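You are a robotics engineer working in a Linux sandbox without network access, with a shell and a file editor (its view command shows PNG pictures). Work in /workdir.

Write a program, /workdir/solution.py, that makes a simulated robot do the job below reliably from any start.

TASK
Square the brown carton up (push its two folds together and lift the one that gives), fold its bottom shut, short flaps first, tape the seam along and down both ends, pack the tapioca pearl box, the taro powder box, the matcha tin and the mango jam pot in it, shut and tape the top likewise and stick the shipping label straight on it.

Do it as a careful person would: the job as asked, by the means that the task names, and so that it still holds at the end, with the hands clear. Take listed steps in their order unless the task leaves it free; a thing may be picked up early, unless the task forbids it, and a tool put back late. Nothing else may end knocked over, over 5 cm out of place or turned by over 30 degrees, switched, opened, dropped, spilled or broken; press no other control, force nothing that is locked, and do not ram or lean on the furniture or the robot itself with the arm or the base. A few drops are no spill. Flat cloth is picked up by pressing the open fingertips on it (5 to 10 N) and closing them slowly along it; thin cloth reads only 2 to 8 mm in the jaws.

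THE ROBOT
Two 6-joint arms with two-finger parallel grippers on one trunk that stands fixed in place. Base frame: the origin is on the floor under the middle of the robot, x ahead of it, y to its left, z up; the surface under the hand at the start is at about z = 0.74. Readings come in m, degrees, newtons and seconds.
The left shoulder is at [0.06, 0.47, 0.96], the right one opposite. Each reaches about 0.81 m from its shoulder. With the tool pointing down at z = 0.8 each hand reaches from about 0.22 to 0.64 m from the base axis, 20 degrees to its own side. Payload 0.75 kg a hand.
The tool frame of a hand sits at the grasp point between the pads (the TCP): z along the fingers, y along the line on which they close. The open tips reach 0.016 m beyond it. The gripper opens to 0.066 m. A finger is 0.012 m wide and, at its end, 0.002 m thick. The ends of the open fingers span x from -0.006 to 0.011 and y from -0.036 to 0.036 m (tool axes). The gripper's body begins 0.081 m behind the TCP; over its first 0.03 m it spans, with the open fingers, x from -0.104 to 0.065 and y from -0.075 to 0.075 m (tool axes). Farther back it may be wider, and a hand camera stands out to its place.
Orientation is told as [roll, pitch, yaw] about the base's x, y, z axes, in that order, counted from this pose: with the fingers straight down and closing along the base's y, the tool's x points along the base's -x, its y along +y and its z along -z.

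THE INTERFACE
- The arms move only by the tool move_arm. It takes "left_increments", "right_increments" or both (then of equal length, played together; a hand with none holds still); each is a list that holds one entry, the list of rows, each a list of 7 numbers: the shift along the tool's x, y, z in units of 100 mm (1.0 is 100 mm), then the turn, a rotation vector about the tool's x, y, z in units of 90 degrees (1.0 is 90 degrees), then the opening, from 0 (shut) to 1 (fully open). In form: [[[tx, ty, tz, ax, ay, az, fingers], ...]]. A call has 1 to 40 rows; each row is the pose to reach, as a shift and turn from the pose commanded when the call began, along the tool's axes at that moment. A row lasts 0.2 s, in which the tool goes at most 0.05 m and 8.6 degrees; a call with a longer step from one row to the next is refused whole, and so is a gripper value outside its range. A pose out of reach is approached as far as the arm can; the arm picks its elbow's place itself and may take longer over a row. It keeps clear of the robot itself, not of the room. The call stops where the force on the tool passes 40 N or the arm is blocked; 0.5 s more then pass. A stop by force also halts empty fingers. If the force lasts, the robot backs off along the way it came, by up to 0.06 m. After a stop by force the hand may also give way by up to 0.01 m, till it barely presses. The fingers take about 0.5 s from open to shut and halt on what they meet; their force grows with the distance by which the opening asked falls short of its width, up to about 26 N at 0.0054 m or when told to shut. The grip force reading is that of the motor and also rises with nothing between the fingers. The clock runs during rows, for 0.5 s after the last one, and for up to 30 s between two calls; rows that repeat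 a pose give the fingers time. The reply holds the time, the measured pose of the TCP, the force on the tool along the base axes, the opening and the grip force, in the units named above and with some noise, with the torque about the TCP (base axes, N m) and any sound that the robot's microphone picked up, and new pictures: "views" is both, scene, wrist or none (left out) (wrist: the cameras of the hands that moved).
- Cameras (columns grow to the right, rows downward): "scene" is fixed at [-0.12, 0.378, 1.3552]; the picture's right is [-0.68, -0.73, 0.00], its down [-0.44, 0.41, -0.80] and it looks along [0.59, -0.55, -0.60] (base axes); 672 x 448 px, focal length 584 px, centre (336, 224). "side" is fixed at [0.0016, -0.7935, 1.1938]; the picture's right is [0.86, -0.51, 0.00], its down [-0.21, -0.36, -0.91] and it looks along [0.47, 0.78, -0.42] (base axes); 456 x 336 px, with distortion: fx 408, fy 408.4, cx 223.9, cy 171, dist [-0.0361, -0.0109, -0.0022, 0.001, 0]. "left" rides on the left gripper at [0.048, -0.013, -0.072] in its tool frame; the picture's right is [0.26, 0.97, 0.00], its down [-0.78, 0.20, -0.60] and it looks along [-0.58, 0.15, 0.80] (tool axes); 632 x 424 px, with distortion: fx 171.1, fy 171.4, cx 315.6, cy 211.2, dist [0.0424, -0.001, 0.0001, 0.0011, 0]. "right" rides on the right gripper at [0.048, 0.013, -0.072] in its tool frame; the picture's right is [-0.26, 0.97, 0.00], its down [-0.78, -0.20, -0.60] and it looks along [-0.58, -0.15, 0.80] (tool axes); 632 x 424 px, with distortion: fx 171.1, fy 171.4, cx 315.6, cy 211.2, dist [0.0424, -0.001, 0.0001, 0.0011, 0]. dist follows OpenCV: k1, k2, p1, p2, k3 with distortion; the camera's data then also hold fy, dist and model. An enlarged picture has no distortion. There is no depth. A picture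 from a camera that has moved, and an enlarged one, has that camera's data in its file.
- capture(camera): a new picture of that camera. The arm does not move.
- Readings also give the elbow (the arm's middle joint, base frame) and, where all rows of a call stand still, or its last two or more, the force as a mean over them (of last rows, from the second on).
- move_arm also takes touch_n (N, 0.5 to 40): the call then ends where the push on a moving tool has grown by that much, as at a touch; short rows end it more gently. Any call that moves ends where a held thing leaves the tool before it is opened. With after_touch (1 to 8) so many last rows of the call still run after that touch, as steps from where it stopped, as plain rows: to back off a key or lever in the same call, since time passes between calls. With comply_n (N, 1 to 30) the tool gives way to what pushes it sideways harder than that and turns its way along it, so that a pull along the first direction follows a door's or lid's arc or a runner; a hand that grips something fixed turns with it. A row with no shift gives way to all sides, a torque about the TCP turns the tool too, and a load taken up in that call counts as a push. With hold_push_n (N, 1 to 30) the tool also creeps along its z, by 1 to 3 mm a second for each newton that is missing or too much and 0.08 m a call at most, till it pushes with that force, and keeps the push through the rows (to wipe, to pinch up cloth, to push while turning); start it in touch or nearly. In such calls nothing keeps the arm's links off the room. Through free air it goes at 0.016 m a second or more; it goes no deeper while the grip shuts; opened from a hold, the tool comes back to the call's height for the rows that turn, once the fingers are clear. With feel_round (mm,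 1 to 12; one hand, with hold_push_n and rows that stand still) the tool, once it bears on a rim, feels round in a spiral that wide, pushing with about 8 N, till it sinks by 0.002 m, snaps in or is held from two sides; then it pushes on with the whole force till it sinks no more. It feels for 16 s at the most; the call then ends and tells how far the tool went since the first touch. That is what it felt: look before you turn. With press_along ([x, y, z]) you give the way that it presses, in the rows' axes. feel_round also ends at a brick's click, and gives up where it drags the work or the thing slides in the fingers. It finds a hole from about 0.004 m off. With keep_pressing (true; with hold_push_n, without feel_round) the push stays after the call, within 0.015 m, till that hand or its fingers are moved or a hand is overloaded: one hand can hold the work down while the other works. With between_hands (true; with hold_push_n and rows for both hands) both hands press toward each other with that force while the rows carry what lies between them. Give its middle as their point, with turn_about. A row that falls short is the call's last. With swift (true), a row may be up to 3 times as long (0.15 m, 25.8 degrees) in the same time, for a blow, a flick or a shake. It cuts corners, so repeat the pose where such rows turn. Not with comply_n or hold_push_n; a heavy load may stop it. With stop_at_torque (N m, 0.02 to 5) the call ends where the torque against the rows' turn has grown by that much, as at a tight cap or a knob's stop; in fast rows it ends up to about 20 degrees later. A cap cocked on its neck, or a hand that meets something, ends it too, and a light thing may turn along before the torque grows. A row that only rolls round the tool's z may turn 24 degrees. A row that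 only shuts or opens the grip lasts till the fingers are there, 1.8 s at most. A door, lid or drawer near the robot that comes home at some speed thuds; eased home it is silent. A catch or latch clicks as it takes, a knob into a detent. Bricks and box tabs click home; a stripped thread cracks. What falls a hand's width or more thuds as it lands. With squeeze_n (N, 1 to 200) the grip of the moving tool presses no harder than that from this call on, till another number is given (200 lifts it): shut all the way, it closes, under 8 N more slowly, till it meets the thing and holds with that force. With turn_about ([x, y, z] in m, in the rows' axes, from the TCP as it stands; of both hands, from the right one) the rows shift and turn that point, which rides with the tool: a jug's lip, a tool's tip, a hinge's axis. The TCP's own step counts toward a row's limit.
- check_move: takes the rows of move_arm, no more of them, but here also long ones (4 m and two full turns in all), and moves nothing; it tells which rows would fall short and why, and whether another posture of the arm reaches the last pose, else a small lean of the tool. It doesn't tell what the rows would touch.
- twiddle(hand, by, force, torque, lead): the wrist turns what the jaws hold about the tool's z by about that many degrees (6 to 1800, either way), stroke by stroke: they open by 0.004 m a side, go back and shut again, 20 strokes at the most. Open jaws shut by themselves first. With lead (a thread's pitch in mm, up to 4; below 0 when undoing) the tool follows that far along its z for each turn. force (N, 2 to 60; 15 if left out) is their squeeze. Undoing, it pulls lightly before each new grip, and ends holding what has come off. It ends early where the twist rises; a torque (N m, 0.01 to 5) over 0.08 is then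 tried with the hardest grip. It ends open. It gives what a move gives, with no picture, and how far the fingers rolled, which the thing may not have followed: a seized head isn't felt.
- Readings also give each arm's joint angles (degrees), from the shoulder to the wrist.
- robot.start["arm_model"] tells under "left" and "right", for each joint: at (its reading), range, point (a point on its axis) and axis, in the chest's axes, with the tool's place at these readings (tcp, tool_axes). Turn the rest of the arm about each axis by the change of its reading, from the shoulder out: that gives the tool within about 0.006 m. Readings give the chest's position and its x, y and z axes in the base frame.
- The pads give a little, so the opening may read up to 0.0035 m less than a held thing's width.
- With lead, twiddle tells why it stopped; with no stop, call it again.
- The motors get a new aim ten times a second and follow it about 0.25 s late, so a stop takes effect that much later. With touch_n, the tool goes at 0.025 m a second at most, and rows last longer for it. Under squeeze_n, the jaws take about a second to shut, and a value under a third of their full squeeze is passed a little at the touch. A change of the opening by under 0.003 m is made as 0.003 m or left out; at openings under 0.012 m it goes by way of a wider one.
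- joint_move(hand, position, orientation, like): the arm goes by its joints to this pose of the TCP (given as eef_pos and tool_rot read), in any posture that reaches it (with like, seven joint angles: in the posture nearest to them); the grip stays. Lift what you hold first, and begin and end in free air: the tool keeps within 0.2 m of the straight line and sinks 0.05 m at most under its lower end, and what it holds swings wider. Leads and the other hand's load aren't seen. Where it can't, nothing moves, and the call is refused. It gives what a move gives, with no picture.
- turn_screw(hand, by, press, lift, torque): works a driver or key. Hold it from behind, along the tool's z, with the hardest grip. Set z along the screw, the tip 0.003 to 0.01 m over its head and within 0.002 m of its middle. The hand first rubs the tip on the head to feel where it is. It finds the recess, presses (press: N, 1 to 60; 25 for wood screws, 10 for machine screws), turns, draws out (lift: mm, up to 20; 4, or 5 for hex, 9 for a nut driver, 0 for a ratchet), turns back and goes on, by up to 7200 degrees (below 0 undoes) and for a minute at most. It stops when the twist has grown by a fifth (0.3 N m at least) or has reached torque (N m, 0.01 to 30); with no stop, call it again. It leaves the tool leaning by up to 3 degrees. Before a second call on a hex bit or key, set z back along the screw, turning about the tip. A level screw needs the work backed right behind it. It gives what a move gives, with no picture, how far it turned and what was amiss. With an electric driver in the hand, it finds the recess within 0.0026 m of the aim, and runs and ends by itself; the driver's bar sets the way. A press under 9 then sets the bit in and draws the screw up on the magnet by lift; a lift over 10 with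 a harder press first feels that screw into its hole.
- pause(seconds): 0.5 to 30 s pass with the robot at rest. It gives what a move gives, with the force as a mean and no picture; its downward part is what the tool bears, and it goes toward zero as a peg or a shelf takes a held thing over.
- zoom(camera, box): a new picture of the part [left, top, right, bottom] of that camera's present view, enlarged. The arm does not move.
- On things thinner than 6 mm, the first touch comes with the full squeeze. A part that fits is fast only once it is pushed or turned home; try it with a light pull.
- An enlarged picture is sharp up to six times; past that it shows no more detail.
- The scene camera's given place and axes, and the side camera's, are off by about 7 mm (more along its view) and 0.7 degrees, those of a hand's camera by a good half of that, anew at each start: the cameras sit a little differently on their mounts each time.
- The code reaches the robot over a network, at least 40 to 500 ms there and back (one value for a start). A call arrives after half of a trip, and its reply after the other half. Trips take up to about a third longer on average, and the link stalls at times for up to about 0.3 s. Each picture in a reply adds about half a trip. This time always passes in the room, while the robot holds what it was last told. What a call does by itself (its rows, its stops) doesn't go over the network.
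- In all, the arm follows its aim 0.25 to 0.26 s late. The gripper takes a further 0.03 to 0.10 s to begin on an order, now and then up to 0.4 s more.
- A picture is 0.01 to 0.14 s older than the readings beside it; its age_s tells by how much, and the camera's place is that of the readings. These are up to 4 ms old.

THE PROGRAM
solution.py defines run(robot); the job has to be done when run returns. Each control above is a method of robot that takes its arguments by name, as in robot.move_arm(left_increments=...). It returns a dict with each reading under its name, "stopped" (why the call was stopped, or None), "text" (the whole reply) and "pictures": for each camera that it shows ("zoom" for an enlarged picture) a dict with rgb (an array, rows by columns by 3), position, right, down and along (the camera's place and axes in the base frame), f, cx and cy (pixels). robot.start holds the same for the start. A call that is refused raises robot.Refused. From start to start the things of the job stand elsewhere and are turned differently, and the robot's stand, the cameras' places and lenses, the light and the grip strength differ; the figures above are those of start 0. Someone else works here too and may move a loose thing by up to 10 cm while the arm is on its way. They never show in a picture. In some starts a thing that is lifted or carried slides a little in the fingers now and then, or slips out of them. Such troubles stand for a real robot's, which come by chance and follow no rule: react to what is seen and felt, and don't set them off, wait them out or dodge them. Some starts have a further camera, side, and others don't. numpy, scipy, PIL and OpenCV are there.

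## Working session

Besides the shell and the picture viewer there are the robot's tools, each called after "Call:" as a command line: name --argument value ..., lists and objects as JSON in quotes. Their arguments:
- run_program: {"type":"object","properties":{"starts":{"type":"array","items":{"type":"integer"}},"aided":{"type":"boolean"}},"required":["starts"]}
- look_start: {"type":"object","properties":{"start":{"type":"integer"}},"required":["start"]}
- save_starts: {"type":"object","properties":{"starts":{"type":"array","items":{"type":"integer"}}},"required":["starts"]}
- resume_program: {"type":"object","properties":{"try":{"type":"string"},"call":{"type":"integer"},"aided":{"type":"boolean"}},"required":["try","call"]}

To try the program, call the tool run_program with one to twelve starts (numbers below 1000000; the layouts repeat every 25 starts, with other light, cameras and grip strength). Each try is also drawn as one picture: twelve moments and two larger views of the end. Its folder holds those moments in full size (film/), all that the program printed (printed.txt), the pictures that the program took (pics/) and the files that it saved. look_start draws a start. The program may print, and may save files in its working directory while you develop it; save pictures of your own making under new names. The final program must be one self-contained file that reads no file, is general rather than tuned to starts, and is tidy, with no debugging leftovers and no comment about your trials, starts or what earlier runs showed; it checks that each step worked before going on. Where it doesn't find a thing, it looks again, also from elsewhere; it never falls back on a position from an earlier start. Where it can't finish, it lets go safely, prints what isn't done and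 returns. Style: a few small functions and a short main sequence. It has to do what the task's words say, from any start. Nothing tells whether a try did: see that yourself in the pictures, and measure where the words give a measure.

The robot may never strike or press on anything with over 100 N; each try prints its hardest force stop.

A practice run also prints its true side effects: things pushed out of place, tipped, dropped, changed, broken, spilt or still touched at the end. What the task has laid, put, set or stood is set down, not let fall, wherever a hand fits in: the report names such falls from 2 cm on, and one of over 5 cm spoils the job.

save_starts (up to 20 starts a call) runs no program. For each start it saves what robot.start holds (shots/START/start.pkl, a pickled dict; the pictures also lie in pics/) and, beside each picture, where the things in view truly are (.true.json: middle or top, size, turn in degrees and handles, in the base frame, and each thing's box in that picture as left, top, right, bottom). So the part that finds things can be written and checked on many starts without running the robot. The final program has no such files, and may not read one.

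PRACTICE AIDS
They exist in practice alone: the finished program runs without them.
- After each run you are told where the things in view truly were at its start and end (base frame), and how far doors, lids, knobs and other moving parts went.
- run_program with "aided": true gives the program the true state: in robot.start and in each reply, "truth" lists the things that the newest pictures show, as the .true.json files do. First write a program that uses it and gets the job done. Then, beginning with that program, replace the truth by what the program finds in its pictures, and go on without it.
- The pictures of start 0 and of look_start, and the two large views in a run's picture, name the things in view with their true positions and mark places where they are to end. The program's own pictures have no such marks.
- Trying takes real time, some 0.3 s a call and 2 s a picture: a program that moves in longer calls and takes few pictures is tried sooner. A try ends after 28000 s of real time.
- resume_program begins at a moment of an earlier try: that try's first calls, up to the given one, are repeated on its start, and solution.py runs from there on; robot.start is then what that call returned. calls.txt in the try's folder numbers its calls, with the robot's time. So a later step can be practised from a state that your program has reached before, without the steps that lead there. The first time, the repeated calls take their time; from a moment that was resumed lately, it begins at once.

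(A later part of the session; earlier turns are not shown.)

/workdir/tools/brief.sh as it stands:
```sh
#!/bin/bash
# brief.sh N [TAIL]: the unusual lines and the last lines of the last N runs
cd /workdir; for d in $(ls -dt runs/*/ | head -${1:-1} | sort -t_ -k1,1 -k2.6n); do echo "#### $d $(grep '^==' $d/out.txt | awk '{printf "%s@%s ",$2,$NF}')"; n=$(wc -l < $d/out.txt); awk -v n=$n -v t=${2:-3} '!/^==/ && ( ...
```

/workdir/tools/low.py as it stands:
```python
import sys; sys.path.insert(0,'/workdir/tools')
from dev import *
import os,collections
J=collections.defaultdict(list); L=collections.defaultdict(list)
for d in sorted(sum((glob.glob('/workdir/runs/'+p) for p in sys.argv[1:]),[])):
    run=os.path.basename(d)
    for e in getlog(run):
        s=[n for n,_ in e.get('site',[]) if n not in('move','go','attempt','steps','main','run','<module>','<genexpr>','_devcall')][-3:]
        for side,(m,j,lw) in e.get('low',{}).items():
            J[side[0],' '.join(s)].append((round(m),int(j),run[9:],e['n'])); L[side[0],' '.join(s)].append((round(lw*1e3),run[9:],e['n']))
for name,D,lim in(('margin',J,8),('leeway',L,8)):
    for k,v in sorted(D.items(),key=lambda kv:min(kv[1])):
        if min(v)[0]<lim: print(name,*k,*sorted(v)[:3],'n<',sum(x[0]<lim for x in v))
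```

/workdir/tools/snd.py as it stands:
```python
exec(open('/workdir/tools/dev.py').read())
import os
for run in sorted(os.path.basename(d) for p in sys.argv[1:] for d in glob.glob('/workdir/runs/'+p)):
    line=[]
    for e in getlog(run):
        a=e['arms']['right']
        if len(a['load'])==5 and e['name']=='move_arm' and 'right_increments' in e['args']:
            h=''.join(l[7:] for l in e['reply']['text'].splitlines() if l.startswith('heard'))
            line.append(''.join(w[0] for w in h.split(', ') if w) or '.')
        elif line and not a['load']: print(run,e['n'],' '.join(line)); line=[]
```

Call:
run_program --starts '[17,3,6,7,9,10,11,12]' --aided true

```text
start 17: the program ran to its end; ended at 1861 s after 765 calls; force stops 0; side effects: none; picture: runs/102_start17/film.png
truly, at the start (base frame, m): brown carton middle [0.505, -0.151, 0.742], turned -87.0 degrees; tapioca pearl box middle [0.399, 0.216, 0.76], turned 129.0 degrees; brown carton inside top [0.46, -0.153, 0.828], turned -87.0 degrees; taro powder box middle [0.538, 0.078, 0.758], turned 83.0 degrees; matcha tin middle [0.621, 0.297, 0.76], turned 153.0 degrees; mango jam pot middle [0.359, 0.091, 0.76], turned -119.0 degrees; shipping label middle [0.651, 0.131, 0.815], turned -66.0 degrees; brown carton left bottom flap middle [0.413, -0.121, 0.749], turned to 0.0 degrees (shut 90.0, open 0.0); brown carton front bottom flap middle [0.411, -0.156, 0.742], turned to 0.0 degrees (shut 90.0, open 0.0); brown carton left wall middle [0.503, -0.116, 0.749], turned to 2.0 degrees (shut 90.0, open 0.0); water globe middle [0.41, 0.84, 0.789], turned -90.0 degrees; brown carton back bottom flap middle [0.419, -0.326, 0.752], turned to 0.0 degrees (shut 90.0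, open 0.0); brown carton back wall middle [0.513, -0.321, 0.752], turned to 178.0 degrees (shut 90.0, open 0.0); brown carton left top flap middle [0.593, -0.112, 0.749], turned to 0.0 degrees (shut 90.0, open 0.0); brown carton front top flap middle [0.598, -0.147, 0.742], turned to 0.0 degrees (shut 90.0, open 0.0); coffee cylinder middle [0.39, 0.955, 0.787], turned -90.0 degrees
truly, at the end (base frame, m): brown carton middle [0.392, -0.092, 0.792], turned -37.0 degrees; tapioca pearl box middle [0.411, -0.167, 0.767], turned -40.0 degrees; brown carton inside top [0.34, -0.161, 0.748], turned -37.0 degrees; taro powder box middle [0.358, -0.228, 0.765], turned 141.0 degrees; matcha tin middle [0.326, -0.088, 0.768], turned -63.0 degrees; mango jam pot middle [0.277, -0.155, 0.768], turned -23.0 degrees; shipping label middle [0.367, -0.128, 0.845], turned -130.0 degrees; brown carton right top flap middle [0.403, -0.209, 0.839], turned to 90.0 degrees (shut 90.0, open 0.0); brown carton back top flap middle [0.314, -0.197, 0.843], turned to 90.0 degrees (shut 90.0, open 0.0); brown carton back wall middle [0.288, -0.231, 0.792], turned to 90.2 degrees (shut 90.0, open 0.0); brown carton right wall middle [0.437, -0.235, 0.792], turned to 89.8 degrees (shut 90.0, open 0.0); red tape gun middle [0.483, -0.519, 0.769], turned 18.0 degrees; brown carton front top flap middle [0.366, -0.127, 0.843], turned to 90.3 degrees (shut 90.0, open 0.0); brown carton left top flap middle [0.277, -0.114, 0.839], turned to 90.0 degrees (shut 90.0, open 0.0); brown carton back bottom flap middle [0.314, -0.197, 0.742], turned to 90.0 degrees (shut 90.0, open 0.0); brown carton front bottom flap middle [0.366, -0.127, 0.742], turned to 90.0 degrees (shut 90.0, open 0.0)
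truly, parts that move: brown carton left bottom flap turns from 90 (shut) to 0 (open) degrees: 0 at the start, -1.2 to 139.2 on the way, 89.7 at the end; brown carton front bottom flap turns from 90 (shut) to 0 (open) degrees: 0 at the start, -7.5 to 90.4 on the way, 90 at the end; brown carton left wall turns from 90 (shut) to 0 (open) degrees: 2 at the start, 2 to 135 on the way, 89.8 at the end; brown carton back bottom flap turns from 90 (shut) to 0 (open) degrees: 0 at the start, -4.7 to 90.4 on the way, 90 at the end; brown carton back wall turns from 90 (shut) to 0 (open) degrees: 178 at the start, 45 to 178 on the way, 90.2 at the end; brown carton left top flap turns from 90 (shut) to 0 (open) degrees: 0 at the start, 0 to 125.4 on the way, 90 at the end; brown carton front top flap turns from 90 (shut) to 0 (open) degrees: 0 at the start, -5.5 to 90.3 on the way, 90.3 at the end; brown carton back top flap turns from 90 (shut) to 0 (open) degrees: 0 at the start, -7.4 to 90.3 on the way, 90 at the end

start 3: the program ran to its end; ended at 1600 s after 692 calls; force stops 0; side effects: none; picture: runs/102_start3/film.png
truly, at the start (base frame, m): brown carton middle [0.44, -0.105, 0.742], turned -90.0 degrees; tapioca pearl box middle [0.311, 0.12, 0.76], turned -105.0 degrees; brown carton inside top [0.395, -0.105, 0.828], turned -90.0 degrees; taro powder box middle [0.411, 0.244, 0.758], turned 79.0 degrees; matcha tin middle [0.443, 0.141, 0.76], turned 53.0 degrees; mango jam pot middle [0.523, 0.271, 0.76], turned 62.0 degrees; shipping label middle [0.605, 0.14, 0.815], turned -90.0 degrees; label feeder middle [0.631, 0.14, 0.777], turned -90.0 degrees; brown carton left bottom flap middle [0.35, -0.07, 0.749], turned to 0.0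 degrees (shut 90.0, open 0.0); brown carton front bottom flap middle [0.346, -0.105, 0.742], turned to 0.0 degrees (shut 90.0, open 0.0); brown carton left wall middle [0.44, -0.07, 0.749], turned to 2.0 degrees (shut 90.0, open 0.0); brown carton back bottom flap middle [0.346, -0.275, 0.752], turned to 0.0 degrees (shut 90.0, open 0.0); brown carton right bottom flap middle [0.35, -0.31, 0.745], turned to -0.0 degrees (shut 90.0, open 0.0); brown carton back wall middle [0.44, -0.275, 0.752], turned to 178.0 degrees (shut 90.0, open 0.0); brown carton left top flap middle [0.53, -0.07, 0.749], turned to 0.0 degrees (shut 90.0, open 0.0); brown carton front top flap middle [0.534, -0.105, 0.742], turned to 0.0 degrees (shut 90.0, open 0.0)
truly, at the end (base frame, m): brown carton middle [0.401, -0.092, 0.792], turned -41.0 degrees; tapioca pearl box middle [0.415, -0.164, 0.767], turned 138.0 degrees; brown carton inside top [0.344, -0.157, 0.748], turned -41.0 degrees; taro powder box middle [0.36, -0.225, 0.765], turned -41.0 degrees; matcha tin middle [0.331, -0.082, 0.768], turned 152.0 degrees; mango jam pot middle [0.277, -0.149, 0.768], turned 151.0 degrees; shipping label middle [0.371, -0.125, 0.846], turned -131.0 degrees; brown carton right top flap middle [0.404, -0.209, 0.839], turned to 90.0 degrees (shut 90.0, open 0.0); brown carton back top flap middle [0.316, -0.191, 0.843], turned to 90.0 degrees (shut 90.0, open 0.0); red tape gun middle [0.467, -0.516, 0.769], turned 10.0 degrees; brown carton right wall middle [0.437, -0.237, 0.792], turned to 89.7 degrees (shut 90.0, open 0.0); brown carton back wall middle [0.288, -0.224, 0.792], turned to 90.3 degrees (shut 90.0, open 0.0); brown carton front top flap middle [0.373, -0.124, 0.843], turned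 to 90.3 degrees (shut 90.0, open 0.0); brown carton right bottom flap middle [0.404, -0.209, 0.745], turned to 89.7 degrees (shut 90.0, open 0.0); brown carton left top flap middle [0.285, -0.106, 0.839], turned to 90.0 degrees (shut 90.0, open 0.0); brown carton back bottom flap middle [0.316, -0.191, 0.742], turned to 90.0 degrees (shut 90.0, open 0.0)
truly, parts that move: brown carton left bottom flap turns from 90 (shut) to 0 (open) degrees: 0 at the start, 0 to 140.9 on the way, 89.7 at the end; brown carton front bottom flap turns from 90 (shut) to 0 (open) degrees: 0 at the start, -7.6 to 90.5 on the way, 90 at the end; brown carton left wall turns from 90 (shut) to 0 (open) degrees: 2 at the start, 2 to 135 on the way, 89.7 at the end; brown carton back bottom flap turns from 90 (shut) to 0 (open) degrees: 0 at the start, -3.8 to 90.5 on the way, 90 at the end; brown carton right bottom flap turns from 90 (shut) to 0 (open) degrees: -0 at the start, -0.6 to 139.9 on the way, 89.7 at the end; brown carton back wall turns from 90 (shut) to 0 (open) degrees: 178 at the start, 45 to 178 on the way, 90.3 at the end; brown carton left top flap turns from 90 (shut) to 0 (open) degrees: 0 at the start, 0 to 125.4 on the way, 90 at the end; brown carton front top flap turns from 90 (shut) to 0 (open) degrees: 0 at the start, -3.2 to 90.3 on the way, 90.3 at the end

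start 6: the program ran to its end; ended at 1229 s after 500 calls; force stops 0; side effects: none; picture: runs/102_start6/film.png
truly, at the start (base frame, m): brown carton middle [0.424, -0.096, 0.742], turned -90.0 degrees; tapioca pearl box middle [0.343, 0.208, 0.76], turned 73.0 degrees; brown carton inside top [0.379, -0.096, 0.828], turned -90.0 degrees; taro powder box middle [0.399, 0.312, 0.758], turned -16.0 degrees; matcha tin middle [0.543, 0.244, 0.76], turned 76.0 degrees; mango jam pot middle [0.462, 0.106, 0.76], turned 127.0 degrees; shipping label middle [0.666, 0.119, 0.815], turned -112.0 degrees; brown carton left bottom flap middle [0.334, -0.061, 0.749], turned to 0.0 degrees (shut 90.0, open 0.0); brown carton front bottom flap middle [0.33, -0.096, 0.742], turned to 0.0 degrees (shut 90.0, open 0.0); brown carton left wall middle [0.423, -0.061, 0.749], turned to 2.0 degrees (shut 90.0, open 0.0); brown carton back bottom flap middle [0.33, -0.266, 0.752], turned to 0.0 degrees (shut 90.0, open 0.0); brown carton right bottom flap middle [0.334, -0.301, 0.745], turned to -0.0 degrees (shut 90.0, open 0.0); brown carton back wall middle [0.424, -0.266, 0.752], turned to 178.0 degrees (shut 90.0, open 0.0); brown carton left top flap middle [0.513, -0.06, 0.749], turned to 0.0 degrees (shut 90.0, open 0.0); brown carton right wall middle [0.424, -0.301, 0.745], turned to 2.0 degrees (shut 90.0, open 0.0); brown carton front top flap middle [0.517, -0.095, 0.742], turned to 0.0 degrees (shut 90.0, open 0.0)
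truly, at the end (base frame, m): brown carton middle [0.39, -0.091, 0.876], turned 143.0 degrees; tapioca pearl box middle [0.343, 0.208, 0.76], turned 73.0 degrees; brown carton inside top [0.337, -0.159, 0.921], turned 143.0 degrees; taro powder box middle [0.399, 0.312, 0.758], turned -16.0 degrees; matcha tin middle [0.543, 0.244, 0.76], turned 76.0 degrees; mango jam pot middle [0.462, 0.106, 0.76], turned 127.0 degrees; shipping label middle [0.666, 0.119, 0.815], turned -112.0 degrees; brown carton right bottom flap middle [0.274, -0.112, 0.922], turned to 92.0 degrees (shut 90.0, open 0.0); brown carton right wall middle [0.24, -0.085, 0.876], turned to 89.7 degrees (shut 90.0, open 0.0); brown carton front bottom flap middle [0.364, -0.125, 0.927], turned to 90.4 degrees (shut 90.0, open 0.0); brown carton back bottom flap middle [0.31, -0.194, 0.927], turned to 90.4 degrees (shut 90.0, open 0.0); brown carton back wall middle [0.284, -0.228, 0.876], turned to 90.3 degrees (shut 90.0, open 0.0); brown carton left bottom flap middle [0.399, -0.207, 0.922], turned to 92.0 degrees (shut 90.0, open 0.0); brown carton right top flap middle [0.241, -0.086, 0.787], turned to 0.8 degrees (shut 90.0, open 0.0); red tape gun middle [0.488, -0.627, 0.769], turned 8.0 degrees; brown carton front top flap middle [0.389, -0.091, 0.783], turned to 1.1 degrees (shut 90.0, open 0.0)
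truly, parts that move: brown carton left bottom flap turns from 90 (shut) to 0 (open) degrees: 0 at the start, 0 to 141.7 on the way, 92 at the end; brown carton front bottom flap turns from 90 (shut) to 0 (open) degrees: 0 at the start, -8.4 to 90.5 on the way, 90.4 at the end; brown carton left wall turns from 90 (shut) to 0 (open) degrees: 2 at the start, 2 to 135 on the way, 89.7 at the end; brown carton back bottom flap turns from 90 (shut) to 0 (open) degrees: 0 at the start, -4.4 to 90.5 on the way, 90.4 at the end; brown carton right bottom flap turns from 90 (shut) to 0 (open) degrees: -0 at the start, -0.8 to 141.9 on the way, 92 at the end; brown carton back wall turns from 90 (shut) to 0 (open) degrees: 178 at the start, 45 to 178 on the way, 90.3 at the end; brown carton left top flap turns from 90 (shut) to 0 (open) degrees: 0 at the start, 0 to 0 on the way, 0 at the end; brown carton right wall turns from 90 (shut) to 0 (open) degrees: 2 at the start, 2 to 135 on the way, 89.7 at the end

start 7: the program ran to its end; ended at 1401 s after 617 calls; force stops 0; side effects: none; picture: runs/102_start7/film.png
truly, at the start (base frame, m): brown carton middle [0.391, -0.183, 0.742], turned -71.0 degrees; tapioca pearl box middle [0.312, 0.067, 0.76], turned 28.0 degrees; brown carton inside top [0.349, -0.198, 0.828], turned -71.0 degrees; taro powder box middle [0.413, 0.025, 0.758], turned -99.0 degrees; matcha tin middle [0.345, 0.171, 0.76], turned -125.0 degrees; mango jam pot middle [0.454, 0.136, 0.76], turned 55.0 degrees; shipping label middle [0.603, 0.041, 0.815], turned -109.0 degrees; brown carton left wall middle [0.379, -0.15, 0.749], turned to 2.0 degrees (shut 90.0, open 0.0); brown carton left bottom flap middle [0.294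, -0.18, 0.749], turned to 0.0 degrees (shut 90.0, open 0.0); brown carton front bottom flap middle [0.302, -0.214, 0.742], turned to 0.0 degrees (shut 90.0, open 0.0); brown carton left top flap middle [0.464, -0.12, 0.749], turned to 0.0 degrees (shut 90.0, open 0.0); brown carton front top flap middle [0.479, -0.152, 0.742], turned to 0.0 degrees (shut 90.0, open 0.0); brown carton back wall middle [0.447, -0.343, 0.752], turned to 178.0 degrees (shut 90.0, open 0.0); brown carton back bottom flap middle [0.359, -0.374, 0.752], turned to 0.0 degrees (shut 90.0, open 0.0); brown carton back top flap middle [0.536, -0.312, 0.752], turned to 0.0 degrees (shut 90.0, open 0.0); brown carton right wall middle [0.459, -0.377, 0.745], turned to 2.0 degrees (shut 90.0, open 0.0)
truly, at the end (base frame, m): brown carton middle [0.39, -0.09, 0.792], turned -39.0 degrees; tapioca pearl box middle [0.404, -0.161, 0.767], turned -40.0 degrees; brown carton inside top [0.336, -0.158, 0.748], turned -39.0 degrees; taro powder box middle [0.353, -0.222, 0.765], turned 140.0 degrees; matcha tin middle [0.319, -0.081, 0.768], turned 65.0 degrees; mango jam pot middle [0.266, -0.147, 0.768], turned 153.0 degrees; shipping label middle [0.363, -0.122, 0.845], turned -128.0 degrees; brown carton right top flap middle [0.397, -0.206, 0.839], turned to 90.0 degrees (shut 90.0, open 0.0); brown carton back top flap middle [0.308, -0.191, 0.843], turned to 90.1 degrees (shut 90.0, open 0.0); brown carton right wall middle [0.431, -0.234, 0.792], turned to 90.2 degrees (shut 90.0, open 0.0); brown carton back wall middle [0.281, -0.225, 0.792], turned to 89.8 degrees (shut 90.0, open 0.0); red tape gun middle [0.415, -0.606, 0.769], turned 22.0 degrees; brown carton front top flap middle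 [0.363, -0.124, 0.843], turned to 90.3 degrees (shut 90.0, open 0.0); brown carton right bottom flap middle [0.397, -0.206, 0.745], turned to 89.7 degrees (shut 90.0, open 0.0); brown carton left top flap middle [0.274, -0.108, 0.839], turned to 90.0 degrees (shut 90.0, open 0.0); brown carton back bottom flap middle [0.308, -0.191, 0.742], turned to 90.0 degrees (shut 90.0, open 0.0)
truly, parts that move: brown carton left wall turns from 90 (shut) to 0 (open) degrees: 2 at the start, 2 to 135 on the way, 90.2 at the end; brown carton left bottom flap turns from 90 (shut) to 0 (open) degrees: 0 at the start, 0 to 136.6 on the way, 89.7 at the end; brown carton front bottom flap turns from 90 (shut) to 0 (open) degrees: 0 at the start, -8.2 to 90.4 on the way, 90 at the end; brown carton left top flap turns from 90 (shut) to 0 (open) degrees: 0 at the start, -0.9 to 125.4 on the way, 90 at the end; brown carton front top flap turns from 90 (shut) to 0 (open) degrees: 0 at the start, -4.7 to 90.3 on the way, 90.3 at the end; brown carton back wall turns from 90 (shut) to 0 (open) degrees: 178 at the start, 45 to 178 on the way, 89.8 at the end; brown carton back bottom flap turns from 90 (shut) to 0 (open) degrees: 0 at the start, -3.5 to 90.4 on the way, 90 at the end; brown carton back top flap turns from 90 (shut) to 0 (open) degrees: 0 at the start, -8 to 90.3 on the way, 90.1 at the end

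start 9: the program ran to its end; ended at 1843 s after 718 calls; force stops 1, the hardest at 55 N; side effects: none; picture: runs/102_start9/film.png
truly, at the start (base frame, m): brown carton middle [0.39, -0.105, 0.742], turned -90.0 degrees; tapioca pearl box middle [0.25, 0.088, 0.76], turned -162.0 degrees; brown carton inside top [0.345, -0.105, 0.828], turned -90.0 degrees; taro powder box middle [0.399, 0.269, 0.758], turned 6.0 degrees; matcha tin middle [0.445, 0.09, 0.76], turned -90.0 degrees; mango jam pot middle [0.379, 0.181, 0.76], turned -120.0 degrees; shipping label middle [0.555, 0.14, 0.815], turned -90.0 degrees; brown carton left bottom flap middle [0.3, -0.07, 0.749], turned to 0.0 degrees (shut 90.0, open 0.0); brown carton front bottom flap middle [0.296, -0.105, 0.742], turned to 0.0 degrees (shut 90.0, open 0.0); brown carton left wall middle [0.39, -0.07, 0.749], turned to 2.0 degrees (shut 90.0, open 0.0); label feeder middle [0.581, 0.14, 0.777], turned -90.0 degrees; brown carton back bottom flap middle [0.296, -0.275, 0.752], turned to 0.0 degrees (shut 90.0, open 0.0); brown carton left top flap middle [0.48, -0.07, 0.749], turned to 0.0 degrees (shut 90.0, open 0.0); brown carton back wall middle [0.39, -0.275, 0.752], turned to 178.0 degrees (shut 90.0, open 0.0); brown carton front top flap middle [0.484, -0.105, 0.742], turned to 0.0 degrees (shut 90.0, open 0.0); brown carton right bottom flap middle [0.3, -0.31, 0.745], turned to -0.0 degrees (shut 90.0, open 0.0)
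truly, at the end (base frame, m): brown carton middle [0.395, -0.091, 0.792], turned -37.0 degrees; tapioca pearl box middle [0.414, -0.164, 0.767], turned 142.0 degrees; brown carton inside top [0.343, -0.161, 0.748], turned -37.0 degrees; taro powder box middle [0.363, -0.224, 0.765], turned -39.0 degrees; matcha tin middle [0.329, -0.087, 0.768], turned -79.0 degrees; mango jam pot middle [0.277, -0.155, 0.768], turned -36.0 degrees; shipping label middle [0.369, -0.124, 0.845], turned -128.0 degrees; brown carton right top flap middle [0.406, -0.207, 0.839], turned to 90.0 degrees (shut 90.0, open 0.0); red tape gun middle [0.418, -0.514, 0.769], turned 9.0 degrees; brown carton back top flap middle [0.316, -0.195, 0.843], turned to 90.0 degrees (shut 90.0, open 0.0); brown carton back wall middle [0.29, -0.229, 0.792], turned to 89.7 degrees (shut 90.0, open 0.0); brown carton right wall middle [0.44, -0.234, 0.792], turned to 90.3 degrees (shut 90.0, open 0.0); brown carton front top flap middle [0.37, -0.126, 0.843], turned to 90.3 degrees (shut 90.0, open 0.0); label feeder middle [0.581, 0.14, 0.777], turned -90.0 degrees; brown carton left top flap middle [0.28, -0.113, 0.839], turned to 90.0 degrees (shut 90.0, open 0.0); brown carton back bottom flap middle [0.316, -0.195, 0.742], turned to 90.0 degrees (shut 90.0, open 0.0)
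truly, parts that move: brown carton left bottom flap turns from 90 (shut) to 0 (open) degrees: 0 at the start, 0 to 136.9 on the way, 89.7 at the end; brown carton front bottom flap turns from 90 (shut) to 0 (open) degrees: 0 at the start, -8 to 90.4 on the way, 90 at the end; brown carton left wall turns from 90 (shut) to 0 (open) degrees: 2 at the start, 2 to 135 on the way, 90.3 at the end; brown carton back bottom flap turns from 90 (shut) to 0 (open) degrees: 0 at the start, -4.5 to 90.4 on the way, 90 at the end; brown carton left top flap turns from 90 (shut) to 0 (open) degrees: 0 at the start, 0 to 125.4 on the way, 90 at the end; brown carton back wall turns from 90 (shut) to 0 (open) degrees: 178 at the start, 45 to 178 on the way, 89.7 at the end; brown carton front top flap turns from 90 (shut) to 0 (open) degrees: 0 at the start, -4.8 to 90.3 on the way, 90.3 at the end; brown carton right bottom flap turns from 90 (shut) to 0 (open) degrees: -0 at the start, -0.9 to 140.1 on the way, 89.7 at the end

start 10: the program ran to its end; ended at 1722 s after 702 calls; force stops 0; side effects: none; picture: runs/102_start10/film.png
truly, at the start (base frame, m): brown carton middle [0.466, -0.115, 0.742], turned -90.0 degrees; tapioca pearl box middle [0.535, 0.059, 0.76], turned 0.0 degrees; brown carton inside top [0.422, -0.115, 0.828], turned -90.0 degrees; taro powder box middle [0.463, 0.322, 0.758], turned -72.0 degrees; matcha tin middle [0.562, 0.185, 0.76], turned -155.0 degrees; mango jam pot middle [0.341, 0.191, 0.76], turned -175.0 degrees; shipping label middle [0.653, 0.184, 0.815], turned -95.0 degrees; brown carton left bottom flap middle [0.377, -0.079, 0.749], turned to 0.0 degrees (shut 90.0, open 0.0); brown carton front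 bottom flap middle [0.373, -0.115, 0.742], turned to 0.0 degrees (shut 90.0, open 0.0); brown carton left wall middle [0.467, -0.08, 0.749], turned to 2.0 degrees (shut 90.0, open 0.0); brown carton back bottom flap middle [0.372, -0.284, 0.752], turned to 0.0 degrees (shut 90.0, open 0.0); brown carton right bottom flap middle [0.376, -0.32, 0.745], turned to -0.0 degrees (shut 90.0, open 0.0); brown carton back wall middle [0.466, -0.285, 0.752], turned to 178.0 degrees (shut 90.0, open 0.0); brown carton left top flap middle [0.556, -0.08, 0.749], turned to 0.0 degrees (shut 90.0, open 0.0); brown carton front top flap middle [0.56, -0.115, 0.742], turned to 0.0 degrees (shut 90.0, open 0.0); brown carton right wall middle [0.466, -0.32, 0.745], turned to 2.0 degrees (shut 90.0, open 0.0)
truly, at the end (base frame, m): brown carton middle [0.4, -0.079, 0.792], turned -37.0 degrees; tapioca pearl box middle [0.421, -0.153, 0.767], turned -39.0 degrees; brown carton inside top [0.348, -0.148, 0.748], turned -37.0 degrees; taro powder box middle [0.368, -0.214, 0.765], turned 140.0 degrees; matcha tin middle [0.336, -0.075, 0.768], turned -114.0 degrees; mango jam pot middle [0.283, -0.145, 0.768], turned 3.0 degrees; shipping label middle [0.375, -0.118, 0.846], turned -130.0 degrees; brown carton right top flap middle [0.411, -0.197, 0.839], turned to 90.0 degrees (shut 90.0, open 0.0); brown carton back top flap middle [0.323, -0.184, 0.843], turned to 90.1 degrees (shut 90.0, open 0.0); brown carton back wall middle [0.296, -0.218, 0.792], turned to 90.6 degrees (shut 90.0, open 0.0); red tape gun middle [0.498, -0.492, 0.769], turned 18.0 degrees; brown carton right wall middle [0.445, -0.223, 0.792], turned to 89.4 degrees (shut 90.0, open 0.0); brown carton front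 top flap middle [0.374, -0.113, 0.843], turned to 90.3 degrees (shut 90.0, open 0.0); brown carton left top flap middle [0.286, -0.101, 0.839], turned to 90.0 degrees (shut 90.0, open 0.0); brown carton back bottom flap middle [0.323, -0.184, 0.742], turned to 90.0 degrees (shut 90.0, open 0.0); brown carton left wall middle [0.251, -0.075, 0.792], turned to 89.4 degrees (shut 90.0, open 0.0)
truly, parts that move: brown carton left bottom flap turns from 90 (shut) to 0 (open) degrees: 0 at the start, -0.1 to 141.2 on the way, 89.7 at the end; brown carton front bottom flap turns from 90 (shut) to 0 (open) degrees: 0 at the start, -8.4 to 90.5 on the way, 90 at the end; brown carton left wall turns from 90 (shut) to 0 (open) degrees: 2 at the start, 2 to 135 on the way, 89.4 at the end; brown carton back bottom flap turns from 90 (shut) to 0 (open) degrees: 0 at the start, -4.6 to 90.5 on the way, 90 at the end; brown carton right bottom flap turns from 90 (shut) to 0 (open) degrees: -0 at the start, -0.4 to 139.4 on the way, 89.7 at the end; brown carton back wall turns from 90 (shut) to 0 (open) degrees: 178 at the start, 45 to 178 on the way, 90.6 at the end; brown carton left top flap turns from 90 (shut) to 0 (open) degrees: 0 at the start, 0 to 125.5 on the way, 90 at the end; brown carton front top flap turns from 90 (shut) to 0 (open) degrees: 0 at the start, -6.8 to 90.3 on the way, 90.3 at the end

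start 11: the program ran to its end; ended at 1650 s after 621 calls; force stops 0; side effects: none; picture: runs/102_start11/film.png
truly, at the start (base frame, m): brown carton middle [0.351, -0.109, 0.742], turned -81.0 degrees; tapioca pearl box middle [0.471, 0.086, 0.76], turned 93.0 degrees; brown carton inside top [0.307, -0.117, 0.828], turned -81.0 degrees; taro powder box middle [0.355, 0.346, 0.758], turned -26.0 degrees; matcha tin middle [0.327, 0.196, 0.76], turned 133.0 degrees; mango jam pot middle [0.374, 0.091, 0.76], turned -83.0 degrees; shipping label middle [0.577, 0.166, 0.815], turned -80.0 degrees; brown carton left wall middle [0.345, -0.075, 0.749], turned to 2.0 degrees (shut 90.0, open 0.0); brown carton left bottom flap middle [0.257, -0.089, 0.749], turned to 0.0 degrees (shut 90.0, open 0.0); brown carton front bottom flap middle [0.259, -0.125, 0.742], turned to 0.0 degrees (shut 90.0, open 0.0); brown carton left top flap middle [0.434, -0.06, 0.749], turned to 0.0 degrees (shut 90.0, open 0.0); brown carton front top flap middle [0.444, -0.094, 0.742], turned to 0.0 degrees (shut 90.0, open 0.0); brown carton back wall middle [0.379, -0.277, 0.752], turned to 178.0 degrees (shut 90.0, open 0.0); brown carton back bottom flap middle [0.286, -0.292, 0.752], turned to 0.0 degrees (shut 90.0, open 0.0); brown carton back top flap middle [0.471, -0.261, 0.752], turned to 0.0 degrees (shut 90.0, open 0.0); label feeder middle [0.603, 0.17, 0.777], turned -80.0 degrees
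truly, at the end (base frame, m): brown carton middle [0.393, -0.093, 0.792], turned -36.0 degrees; tapioca pearl box middle [0.412, -0.161, 0.767], turned -36.0 degrees; brown carton inside top [0.342, -0.163, 0.748], turned -36.0 degrees; taro powder box middle [0.362, -0.225, 0.765], turned 144.0 degrees; matcha tin middle [0.321, -0.089, 0.768], turned -61.0 degrees; mango jam pot middle [0.273, -0.158, 0.768], turned 20.0 degrees; shipping label middle [0.365, -0.13, 0.845], turned -128.0 degrees; brown carton right top flap middle [0.405, -0.209, 0.839], turned to 90.0 degrees (shut 90.0, open 0.0); brown carton back top flap middle [0.315, -0.198, 0.843], turned to 90.0 degrees (shut 90.0, open 0.0); brown carton back wall middle [0.29, -0.233, 0.792], turned to 89.8 degrees (shut 90.0, open 0.0); brown carton right wall middle [0.44, -0.234, 0.792], turned to 90.2 degrees (shut 90.0, open 0.0); red tape gun middle [0.429, -0.559, 0.769], turned -3.0 degrees; brown carton front top flap middle [0.367, -0.128, 0.843], turned to 90.3 degrees (shut 90.0, open 0.0); label feeder middle [0.602, 0.17, 0.777], turned -81.0 degrees; brown carton left top flap middle [0.277, -0.116, 0.839], turned to 90.0 degrees (shut 90.0, open 0.0); brown carton back bottom flap middle [0.315, -0.198, 0.742], turned to 90.0 degrees (shut 90.0, open 0.0)
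truly, parts that move: brown carton left wall turns from 90 (shut) to 0 (open) degrees: 2 at the start, 2 to 135 on the way, 90.2 at the end; brown carton left bottom flap turns from 90 (shut) to 0 (open) degrees: 0 at the start, -0.2 to 139.4 on the way, 89.7 at the end; brown carton front bottom flap turns from 90 (shut) to 0 (open) degrees: 0 at the start, -7.7 to 90.6 on the way, 90 at the end; brown carton left top flap turns from 90 (shut) to 0 (open) degrees: 0 at the start, 0 to 125.4 on the way, 90 at the end; brown carton front top flap turns from 90 (shut) to 0 (open) degrees: 0 at the start, -5 to 90.3 on the way, 90.3 at the end; brown carton back wall turns from 90 (shut) to 0 (open) degrees: 178 at the start, 45 to 178 on the way, 89.8 at the end; brown carton back bottom flap turns from 90 (shut) to 0 (open) degrees: 0 at the start, -4.4 to 90.6 on the way, 90 at the end; brown carton back top flap turns from 90 (shut) to 0 (open) degrees: 0 at the start, -1.5 to 90.3 on the way, 90 at the end

start 12: the program ran to its end; ended at 1721 s after 702 calls; force stops 0; side effects: none; picture: runs/102_start12/film.png
truly, at the start (base frame, m): brown carton middle [0.44, -0.205, 0.742], turned -90.0 degrees; tapioca pearl box middle [0.325, 0.01, 0.76], turned -86.0 degrees; brown carton inside top [0.395, -0.205, 0.828], turned -90.0 degrees; taro powder box middle [0.476, 0.01, 0.758], turned -106.0 degrees; matcha tin middle [0.441, 0.136, 0.76], turned -56.0 degrees; mango jam pot middle [0.317, 0.123, 0.76], turned 134.0 degrees; shipping label middle [0.605, 0.04, 0.815], turned -90.0 degrees; brown carton left bottom flap middle [0.35, -0.17, 0.749], turned to 0.0 degrees (shut 90.0, open 0.0); brown carton front bottom flap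 middle [0.346, -0.205, 0.742], turned to 0.0 degrees (shut 90.0, open 0.0); brown carton left wall middle [0.44, -0.17, 0.749], turned to 2.0 degrees (shut 90.0, open 0.0); brown carton back bottom flap middle [0.346, -0.375, 0.752], turned to 0.0 degrees (shut 90.0, open 0.0); brown carton left top flap middle [0.53, -0.17, 0.749], turned to 0.0 degrees (shut 90.0, open 0.0); brown carton front top flap middle [0.534, -0.205, 0.742], turned to 0.0 degrees (shut 90.0, open 0.0); brown carton back wall middle [0.44, -0.375, 0.752], turned to 178.0 degrees (shut 90.0, open 0.0); brown carton right bottom flap middle [0.35, -0.41, 0.745], turned to -0.0 degrees (shut 90.0, open 0.0); brown carton right wall middle [0.44, -0.41, 0.745], turned to 2.0 degrees (shut 90.0, open 0.0)
truly, at the end (base frame, m): brown carton middle [0.397, -0.083, 0.792], turned -39.0 degrees; tapioca pearl box middle [0.411, -0.156, 0.767], turned -41.0 degrees; brown carton inside top [0.343, -0.151, 0.748], turned -39.0 degrees; taro powder box middle [0.359, -0.217, 0.765], turned -41.0 degrees; matcha tin middle [0.33, -0.077, 0.768], turned 42.0 degrees; mango jam pot middle [0.275, -0.141, 0.768], turned -147.0 degrees; shipping label middle [0.368, -0.119, 0.845], turned -132.0 degrees; brown carton right top flap middle [0.404, -0.199, 0.839], turned to 90.0 degrees (shut 90.0, open 0.0); brown carton back top flap middle [0.314, -0.184, 0.843], turned to 90.0 degrees (shut 90.0, open 0.0); brown carton right wall middle [0.437, -0.227, 0.792], turned to 90.5 degrees (shut 90.0, open 0.0); brown carton back wall middle [0.287, -0.217, 0.792], turned to 89.5 degrees (shut 90.0, open 0.0); brown carton front top flap middle [0.37, -0.117, 0.843], turned to 90.3 degrees (shut 90.0,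 open 0.0); red tape gun middle [0.474, -0.614, 0.769], turned 9.0 degrees; brown carton left top flap middle [0.281, -0.101, 0.839], turned to 90.0 degrees (shut 90.0, open 0.0); brown carton back bottom flap middle [0.314, -0.184, 0.742], turned to 90.0 degrees (shut 90.0, open 0.0); brown carton left wall middle [0.247, -0.074, 0.792], turned to 90.5 degrees (shut 90.0, open 0.0)
truly, parts that move: brown carton left bottom flap turns from 90 (shut) to 0 (open) degrees: 0 at the start, 0 to 139.3 on the way, 89.7 at the end; brown carton front bottom flap turns from 90 (shut) to 0 (open) degrees: 0 at the start, -8.1 to 90.5 on the way, 90 at the end; brown carton left wall turns from 90 (shut) to 0 (open) degrees: 2 at the start, 2 to 135 on the way, 90.5 at the end; brown carton back bottom flap turns from 90 (shut) to 0 (open) degrees: 0 at the start, -4.7 to 90.5 on the way, 90 at the end; brown carton left top flap turns from 90 (shut) to 0 (open) degrees: 0 at the start, 0 to 125.4 on the way, 90 at the end; brown carton front top flap turns from 90 (shut) to 0 (open) degrees: 0 at the start, -5.1 to 90.3 on the way, 90.3 at the end; brown carton back wall turns from 90 (shut) to 0 (open) degrees: 178 at the start, 45 to 178 on the way, 89.5 at the end; brown carton right bottom flap turns from 90 (shut) to 0 (open) degrees: -0 at the start, -1.3 to 140.9 on the way, 89.7 at the end
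```

```bash
cd /workdir; tools/brief.sh 8 1 | grep -v 'TEXT heard'; python3 tools/snd.py '102_*'; python3 tools/low.py '102_*'
```

```text
#### runs/102_start3/ 0@0 1@48 2@58 3@107 4@121 5@160 6@193 7@266 8@274 9@300 10@313 11@528 12@575 13@642 14@650 end@692 
[370] STOP stopped in row 1 (left hand): the held thing left the tool; the commanded pose is now the measured one < pack shift put travel move
[370] RETRY an arm was stopped
#### runs/102_start6/ 0@0 1@48 2@58 3@107 4@121 5@154 6@184 
[261] RETRY the tape does not stick
[374] RETRY the tape does not stick
[489] RETRY the tape gun does not sit well in the fingers
FAIL Failed('the tape gun does not sit well in the fingers') attempt:1580 > seal:1657 > <genexpr>:1657 > lay_tape:1456 > see_grasp:1413
#### runs/102_start7/ 0@0 1@48 2@73 3@122 4@136 5@169 6@199 7@269 8@277 9@303 10@316 11@453 12@500 13@567 14@575 end@617 
#### runs/102_start9/ 0@0 1@48 2@58 3@107 4@121 5@154 6@184 7@257 8@265 9@291 10@304 11@554 12@601 13@668 14@676 end@718 
[378] RETRY the matcha tin is not where it was
[434] STOP stopped in row 3 (left hand): the force on the tool passed its limit at 55 N (the readings are from after the  < pack shift pick go move
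[434] RETRY an arm was stopped
#### runs/102_start10/ 0@0 1@48 2@58 3@107 4@121 5@164 6@204 7@274 8@282 9@308 10@324 11@528 12@585 13@652 14@660 end@702 
#### runs/102_start11/ 0@0 1@48 2@58 3@107 4@121 5@154 6@187 7@257 8@265 9@291 10@304 11@457 12@504 13@571 14@579 end@621 
#### runs/102_start12/ 0@0 1@48 2@78 3@127 4@141 5@177 6@207 7@274 8@282 9@308 10@321 11@538 12@585 13@652 14@660 end@702 
[342] STOP stopped in row 8 (left hand): the held thing left the tool; the commanded pose is now the measured one < pack shift put travel move
[342] RETRY an arm was stopped
#### runs/102_start17/ 0@0 1@48 2@58 3@107 4@121 5@154 6@184 7@366 8@374 9@400 10@413 11@591 12@648 13@715 14@723 end@765 
[260] RETRY the tape gun does not sit well in the fingers
102_start10 278 . . . r r r . rrrr rrrr . . r . r . s . . .
102_start10 656 . . . r r r . rrrr rrrrr . . r . r sr s . . .
102_start11 261 . . . r r . r rrrr rrrr . . r . r . s . . .
102_start11 575 . . . r r . r rrrr rrrr . . r . r . s . . .
102_start12 278 . . . r r . r rrrr rrrrr . . r . r . s . . .
102_start12 656 . . . r r r . rrrr rrrr . . r . rsr . s . . .
102_start17 263 . . . r r r . s . . r r r . s . . .
102_start17 370 . . . r r . r rrrr rrrrr . . r . r . s . . .
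102_start17 719 . . . r r r . rrrr rrrrr . . r . rsr . s . . .
102_start3 270 . . . r r . r rrrr rrrrr . . r . r . s . . .
102_start3 646 . . . r r . r rrrr rrrr . . r . rsr . s . . .
102_start6 264 . . . r r r . srr . s r r . r rs . . r r . . r s . .
102_start6 377 . . . r r r . s . . r r r . s . . r . . s .
102_start6 492 . . . r r r . s . . r r r . s . . .
102_start7 273 . . . r r . r rrrr rrrr . . r . r . s . . .
102_start7 571 . . . r r . r rrrrr rrrrr . . r . rsr . s . . .
102_start9 261 . . . r r . r rrrr rrrrr . . r . r . s . . .
102_start9 672 . . . r r r . rrrr rrrr . . r . rsr . s . . .
margin l square_up overbend carry (-9, 2, '10', 133) (-9, 2, '11', 133) (-9, 2, '12', 156) n< 17
margin r fold_short fold_short_flaps fold_short_flap (6, 4, '10', 571) (6, 4, '11', 490) (6, 4, '12', 571) n< 7
leeway r pack_goods pack pick (0, '9', 322) (4, '11', 374) (7, '11', 337) n< 3
leeway r pack pick shut_on (0, '9', 323) (4, '11', 375) (7, '11', 338) n< 3
```

```bash
cd /workdir && cat tools/gtrace.py; awk '/^== 6/,/^== 7/' runs/102_start6/out.txt | cut -c1-130 | head -24; python3 tools/gtrace.py 102_start6 237 250; echo; python3 tools/gtrace.py 102_start17 237 252; echo;  python3 tools/gtrace.py 102_start11 237 246
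```

```text
# gtrace.py RUN first last: the roller in the carton's true frame
exec(open('/workdir/tools/data.py').read())
run=sys.argv[1]
for e in getlog(run):
    a=e['arms']['right']
    if int(sys.argv[2])<=e['n']<=int(sys.argv[3]) and e['name']=='move_arm' and 'right_increments' in e['args'] and len(a['load'])==5:
        T=truth_at(run,e['n']); f=vec(*T['brown carton']['centre']); c=(f+vec(*T['back wall']['centre']))/2; yaw=wrap(T['brown carton']['yaw']+30,180)-30
        A=turn(Z,yaw); top=c+(.0535)*Z; p,R=chain('right',a['q']+a['offset'])[2:]; p=p+a['base']/1000
        r=p+R@a['point']; ra=a['aim'][0]+a['aim'][1]@a['point']; h=''.join(l[7:] for l in e['reply']['text'].splitlines() if l.startswith('heard'))
        print(e['n'],'roller',np.round(A.T@(r-top)*1e3).astype(int),'err',np.round(A.T@(r-ra)*1e3).astype(int),'push',np.round(A.T@a['push']).astype(int),'F',np.round(A.T@a['force']).astype(int),'w %.1f'%(a['width']*1e3),'g',e['reply']['right_grasp_force'],'C',np.round(c[:2]*1e3).astype(int),yaw,h)
== 6 seal at call 184
[190] carton 341 -166 -38 91 sh 0.96 e -2 -2 -1 lbf=86 rbf=86 
[218] astride 2.5
[225] carton 343 -165 -36 90 sh 0.99 e -2 -4 -1  TOUR
[228] tape g 372 -645 1 sh 0.75 e -4 -3 0  
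[233] grasp [ -3.9   0.4  -1.7  -0.1 -11.9  -0.7] share 0.66
[236] grasp [ -0.6   0.4  -3.8   0.1 -12.2  -0.2] share 0.61
[242] TEXT heard: snap, rip, rip
[245] grasp [  0.2   0.   -4.6  -0.2 -11.9   1.2] share 0.62
[246] TEXT heard: snap
[251] TEXT heard: rip, snap
[254] grasp [-4.6 -0.3 -0.9 -0.3  0.9 -0.4] share 0.37
[261] TEXT heard: snap
[261] RETRY the tape does not stick
[316] carton 334 -165 -37 90 sh 0.95 e -2 -1 0 rbf=93 
[334] astride 1.8
[341] carton 335 -164 -38 90 sh 0.99 e -3 -3 -1 rbf=93 TOUR
[344] tape g 387 -649 4 sh 0.66 e -4 -4 -1  
[349] grasp [ -3.5   0.1  -0.6  -0.1 -12.2  -0.9] share 0.60
[352] grasp [  0.2   0.3  -3.3  -0.1 -12.6  -0.2] share 0.62
[358] TEXT heard: snap
[361] grasp [-0.3 -0.3 -4.  -0.4 -6.7  1.2] share 0.59
[367] TEXT heard: snap
[370] grasp [ 0.2 -0.4 -3.2 -0.7  8.3  0.3] share 0.66
237 roller [147  -8 -35] err [-1 -2 -1] push [0 0 0] F [-7 -6 -4] w 21.8 g 19.8 C [ 346 -160] -35.0 
238 roller [135  -7 -39] err [ 1  0 -5] push [-3  0  0] F [14  5 -3] w 22.1 g 20.4 C [ 345 -160] -35.0 rip
239 roller [130  -8  -4] err [-4 -2 -4] push [-4  0  1] F [ 5  0 -7] w 22.6 g 20.3 C [ 344 -161] -35.0 rip
240 roller [118  -5  18] err [0 0 1] push [-2  0  1] F [9 4 0] w 22.6 g 19.8 C [ 344 -161] -35.0 rip
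241 roller [126  -8  10] err [10 -2 -3] push [-2  0 -6] F [11  5  6] w 22.1 g 20.0 C [ 345 -160] -35.0 
242 roller [ 6 -4 14] err [-5  1  1] push [-1  0 -6] F [2 4 6] w 21.8 g 19.9 C [ 344 -160] -35.0 snap, rip, rip
243 roller [32 -6 45] err [ 1 -1 -6] push [0 0 0] F [-3 -4 -6] w 21.8 g 20.3 C [ 344 -160] -35.0 
246 roller [149 -10 -37] err [ 1 -4 -3] push [0 0 0] F [-7 -5 -6] w 21.8 g 20.0 C [ 344 -160] -35.0 snap
247 roller [131  -6 -35] err [-3 -1 -2] push [-5  0  0] F [13  6 -4] w 22.1 g 20.3 C [ 344 -162] -35.0 rip
248 roller [125  -7  -1] err [-9 -2 -1] push [-6  0  1] F [ 5  1 -6] w 23.1 g 20.1 C [ 344 -162] -35.0 rip
249 roller [118  -5  18] err [1 0 0] push [-2  0  1] F [10  4  0] w 22.9 g 19.9 C [ 344 -162] -35.0 
250 roller [120 -10   0] err [  4  -5 -13] push [-2  0 -6] F [ 6  5 -2] w 22.9 g 20.5 C [ 344 -162] -35.0 rip

237 roller [ 503 -250  -45] err [-2  3 -3] push [0 0 0] F [ 0  0 -7] w 21.8 g 23.0 C [ 338 -165] -36.0 
240 roller [164   5  46] err [ 0 -2 -4] push [0 0 0] F [-5 -5 -8] w 21.8 g 23.1 C [ 338 -165] -36.0 
243 roller [151   4 -39] err [ 1 -3 -4] push [0 0 0] F [-8 -5 -6] w 21.8 g 23.6 C [ 338 -165] -36.0 
244 roller [137   6 -37] err [ 1 -1 -3] push [-3  0  0] F [14  6 -4] w 21.8 g 23.3 C [ 337 -166] -36.0 rip
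245 roller [135   6  -2] err [-3 -3 -2] push [-4  0  1] F [ 4  0 -6] w 22.2 g 23.4 C [ 335 -166] -36.0 rip
246 roller [122   8  17] err [1 0 1] push [-2  0  1] F [9 5 1] w 21.8 g 22.5 C [ 336 -166] -36.0 rip
247 roller [131   6  10] err [11 -2 -2] push [-2  0 -6] F [10  5  7] w 21.8 g 22.9 C [ 336 -166] -36.0 
248 roller [7 7 7] err [-8 -3 -5] push [-1  0 -6] F [1 4 3] w 22.2 g 23.0 C [ 332 -168] -37.0 snap
249 roller [36 10 45] err [ 0 -1 -5] push [0 0 0] F [-2 -4 -7] w 21.8 g 23.0 C [ 332 -168] -37.0 
252 roller [154  11 -39] err [ 1 -3 -4] push [0 0 0] F [-5 -3 -5] w 21.8 g 23.0 C [ 332 -168] -37.0 

237 roller [161  -3  46] err [ 0 -1 -5] push [0 0 0] F [-3 -3 -6] w 21.8 g 33.5 C [ 344 -162] -35.0 
240 roller [149  -5 -37] err [ 2 -3 -3] push [0 0 0] F [-6 -4 -5] w 21.8 g 32.5 C [ 344 -162] -35.0 
241 roller [137  -3 -38] err [ 4 -2 -5] push [-3  0  0] F [12  5 -4] w 21.8 g 33.3 C [ 344 -162] -35.0 rip
242 roller [135  -6  -4] err [ 1 -5 -5] push [-4  0  1] F [ 8  1 -7] w 21.8 g 33.0 C [ 344 -162] -35.0 rip
243 roller [106  -1  17] err [-11   1  -1] push [-2  0  1] F [ 6  4 -2] w 21.8 g 33.4 C [ 344 -162] -35.0 
244 roller [110  -1  10] err [-6  1 -3] push [-2  0 -6] F [5 3 2] w 21.8 g 32.7 C [ 344 -162] -35.0 rip
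245 roller [ 3  0 12] err [-7  1 -1] push [-1  0 -6] F [1 4 4] w 21.8 g 32.9 C [ 344 -162] -35.0 rip, rip, rip, rip
```

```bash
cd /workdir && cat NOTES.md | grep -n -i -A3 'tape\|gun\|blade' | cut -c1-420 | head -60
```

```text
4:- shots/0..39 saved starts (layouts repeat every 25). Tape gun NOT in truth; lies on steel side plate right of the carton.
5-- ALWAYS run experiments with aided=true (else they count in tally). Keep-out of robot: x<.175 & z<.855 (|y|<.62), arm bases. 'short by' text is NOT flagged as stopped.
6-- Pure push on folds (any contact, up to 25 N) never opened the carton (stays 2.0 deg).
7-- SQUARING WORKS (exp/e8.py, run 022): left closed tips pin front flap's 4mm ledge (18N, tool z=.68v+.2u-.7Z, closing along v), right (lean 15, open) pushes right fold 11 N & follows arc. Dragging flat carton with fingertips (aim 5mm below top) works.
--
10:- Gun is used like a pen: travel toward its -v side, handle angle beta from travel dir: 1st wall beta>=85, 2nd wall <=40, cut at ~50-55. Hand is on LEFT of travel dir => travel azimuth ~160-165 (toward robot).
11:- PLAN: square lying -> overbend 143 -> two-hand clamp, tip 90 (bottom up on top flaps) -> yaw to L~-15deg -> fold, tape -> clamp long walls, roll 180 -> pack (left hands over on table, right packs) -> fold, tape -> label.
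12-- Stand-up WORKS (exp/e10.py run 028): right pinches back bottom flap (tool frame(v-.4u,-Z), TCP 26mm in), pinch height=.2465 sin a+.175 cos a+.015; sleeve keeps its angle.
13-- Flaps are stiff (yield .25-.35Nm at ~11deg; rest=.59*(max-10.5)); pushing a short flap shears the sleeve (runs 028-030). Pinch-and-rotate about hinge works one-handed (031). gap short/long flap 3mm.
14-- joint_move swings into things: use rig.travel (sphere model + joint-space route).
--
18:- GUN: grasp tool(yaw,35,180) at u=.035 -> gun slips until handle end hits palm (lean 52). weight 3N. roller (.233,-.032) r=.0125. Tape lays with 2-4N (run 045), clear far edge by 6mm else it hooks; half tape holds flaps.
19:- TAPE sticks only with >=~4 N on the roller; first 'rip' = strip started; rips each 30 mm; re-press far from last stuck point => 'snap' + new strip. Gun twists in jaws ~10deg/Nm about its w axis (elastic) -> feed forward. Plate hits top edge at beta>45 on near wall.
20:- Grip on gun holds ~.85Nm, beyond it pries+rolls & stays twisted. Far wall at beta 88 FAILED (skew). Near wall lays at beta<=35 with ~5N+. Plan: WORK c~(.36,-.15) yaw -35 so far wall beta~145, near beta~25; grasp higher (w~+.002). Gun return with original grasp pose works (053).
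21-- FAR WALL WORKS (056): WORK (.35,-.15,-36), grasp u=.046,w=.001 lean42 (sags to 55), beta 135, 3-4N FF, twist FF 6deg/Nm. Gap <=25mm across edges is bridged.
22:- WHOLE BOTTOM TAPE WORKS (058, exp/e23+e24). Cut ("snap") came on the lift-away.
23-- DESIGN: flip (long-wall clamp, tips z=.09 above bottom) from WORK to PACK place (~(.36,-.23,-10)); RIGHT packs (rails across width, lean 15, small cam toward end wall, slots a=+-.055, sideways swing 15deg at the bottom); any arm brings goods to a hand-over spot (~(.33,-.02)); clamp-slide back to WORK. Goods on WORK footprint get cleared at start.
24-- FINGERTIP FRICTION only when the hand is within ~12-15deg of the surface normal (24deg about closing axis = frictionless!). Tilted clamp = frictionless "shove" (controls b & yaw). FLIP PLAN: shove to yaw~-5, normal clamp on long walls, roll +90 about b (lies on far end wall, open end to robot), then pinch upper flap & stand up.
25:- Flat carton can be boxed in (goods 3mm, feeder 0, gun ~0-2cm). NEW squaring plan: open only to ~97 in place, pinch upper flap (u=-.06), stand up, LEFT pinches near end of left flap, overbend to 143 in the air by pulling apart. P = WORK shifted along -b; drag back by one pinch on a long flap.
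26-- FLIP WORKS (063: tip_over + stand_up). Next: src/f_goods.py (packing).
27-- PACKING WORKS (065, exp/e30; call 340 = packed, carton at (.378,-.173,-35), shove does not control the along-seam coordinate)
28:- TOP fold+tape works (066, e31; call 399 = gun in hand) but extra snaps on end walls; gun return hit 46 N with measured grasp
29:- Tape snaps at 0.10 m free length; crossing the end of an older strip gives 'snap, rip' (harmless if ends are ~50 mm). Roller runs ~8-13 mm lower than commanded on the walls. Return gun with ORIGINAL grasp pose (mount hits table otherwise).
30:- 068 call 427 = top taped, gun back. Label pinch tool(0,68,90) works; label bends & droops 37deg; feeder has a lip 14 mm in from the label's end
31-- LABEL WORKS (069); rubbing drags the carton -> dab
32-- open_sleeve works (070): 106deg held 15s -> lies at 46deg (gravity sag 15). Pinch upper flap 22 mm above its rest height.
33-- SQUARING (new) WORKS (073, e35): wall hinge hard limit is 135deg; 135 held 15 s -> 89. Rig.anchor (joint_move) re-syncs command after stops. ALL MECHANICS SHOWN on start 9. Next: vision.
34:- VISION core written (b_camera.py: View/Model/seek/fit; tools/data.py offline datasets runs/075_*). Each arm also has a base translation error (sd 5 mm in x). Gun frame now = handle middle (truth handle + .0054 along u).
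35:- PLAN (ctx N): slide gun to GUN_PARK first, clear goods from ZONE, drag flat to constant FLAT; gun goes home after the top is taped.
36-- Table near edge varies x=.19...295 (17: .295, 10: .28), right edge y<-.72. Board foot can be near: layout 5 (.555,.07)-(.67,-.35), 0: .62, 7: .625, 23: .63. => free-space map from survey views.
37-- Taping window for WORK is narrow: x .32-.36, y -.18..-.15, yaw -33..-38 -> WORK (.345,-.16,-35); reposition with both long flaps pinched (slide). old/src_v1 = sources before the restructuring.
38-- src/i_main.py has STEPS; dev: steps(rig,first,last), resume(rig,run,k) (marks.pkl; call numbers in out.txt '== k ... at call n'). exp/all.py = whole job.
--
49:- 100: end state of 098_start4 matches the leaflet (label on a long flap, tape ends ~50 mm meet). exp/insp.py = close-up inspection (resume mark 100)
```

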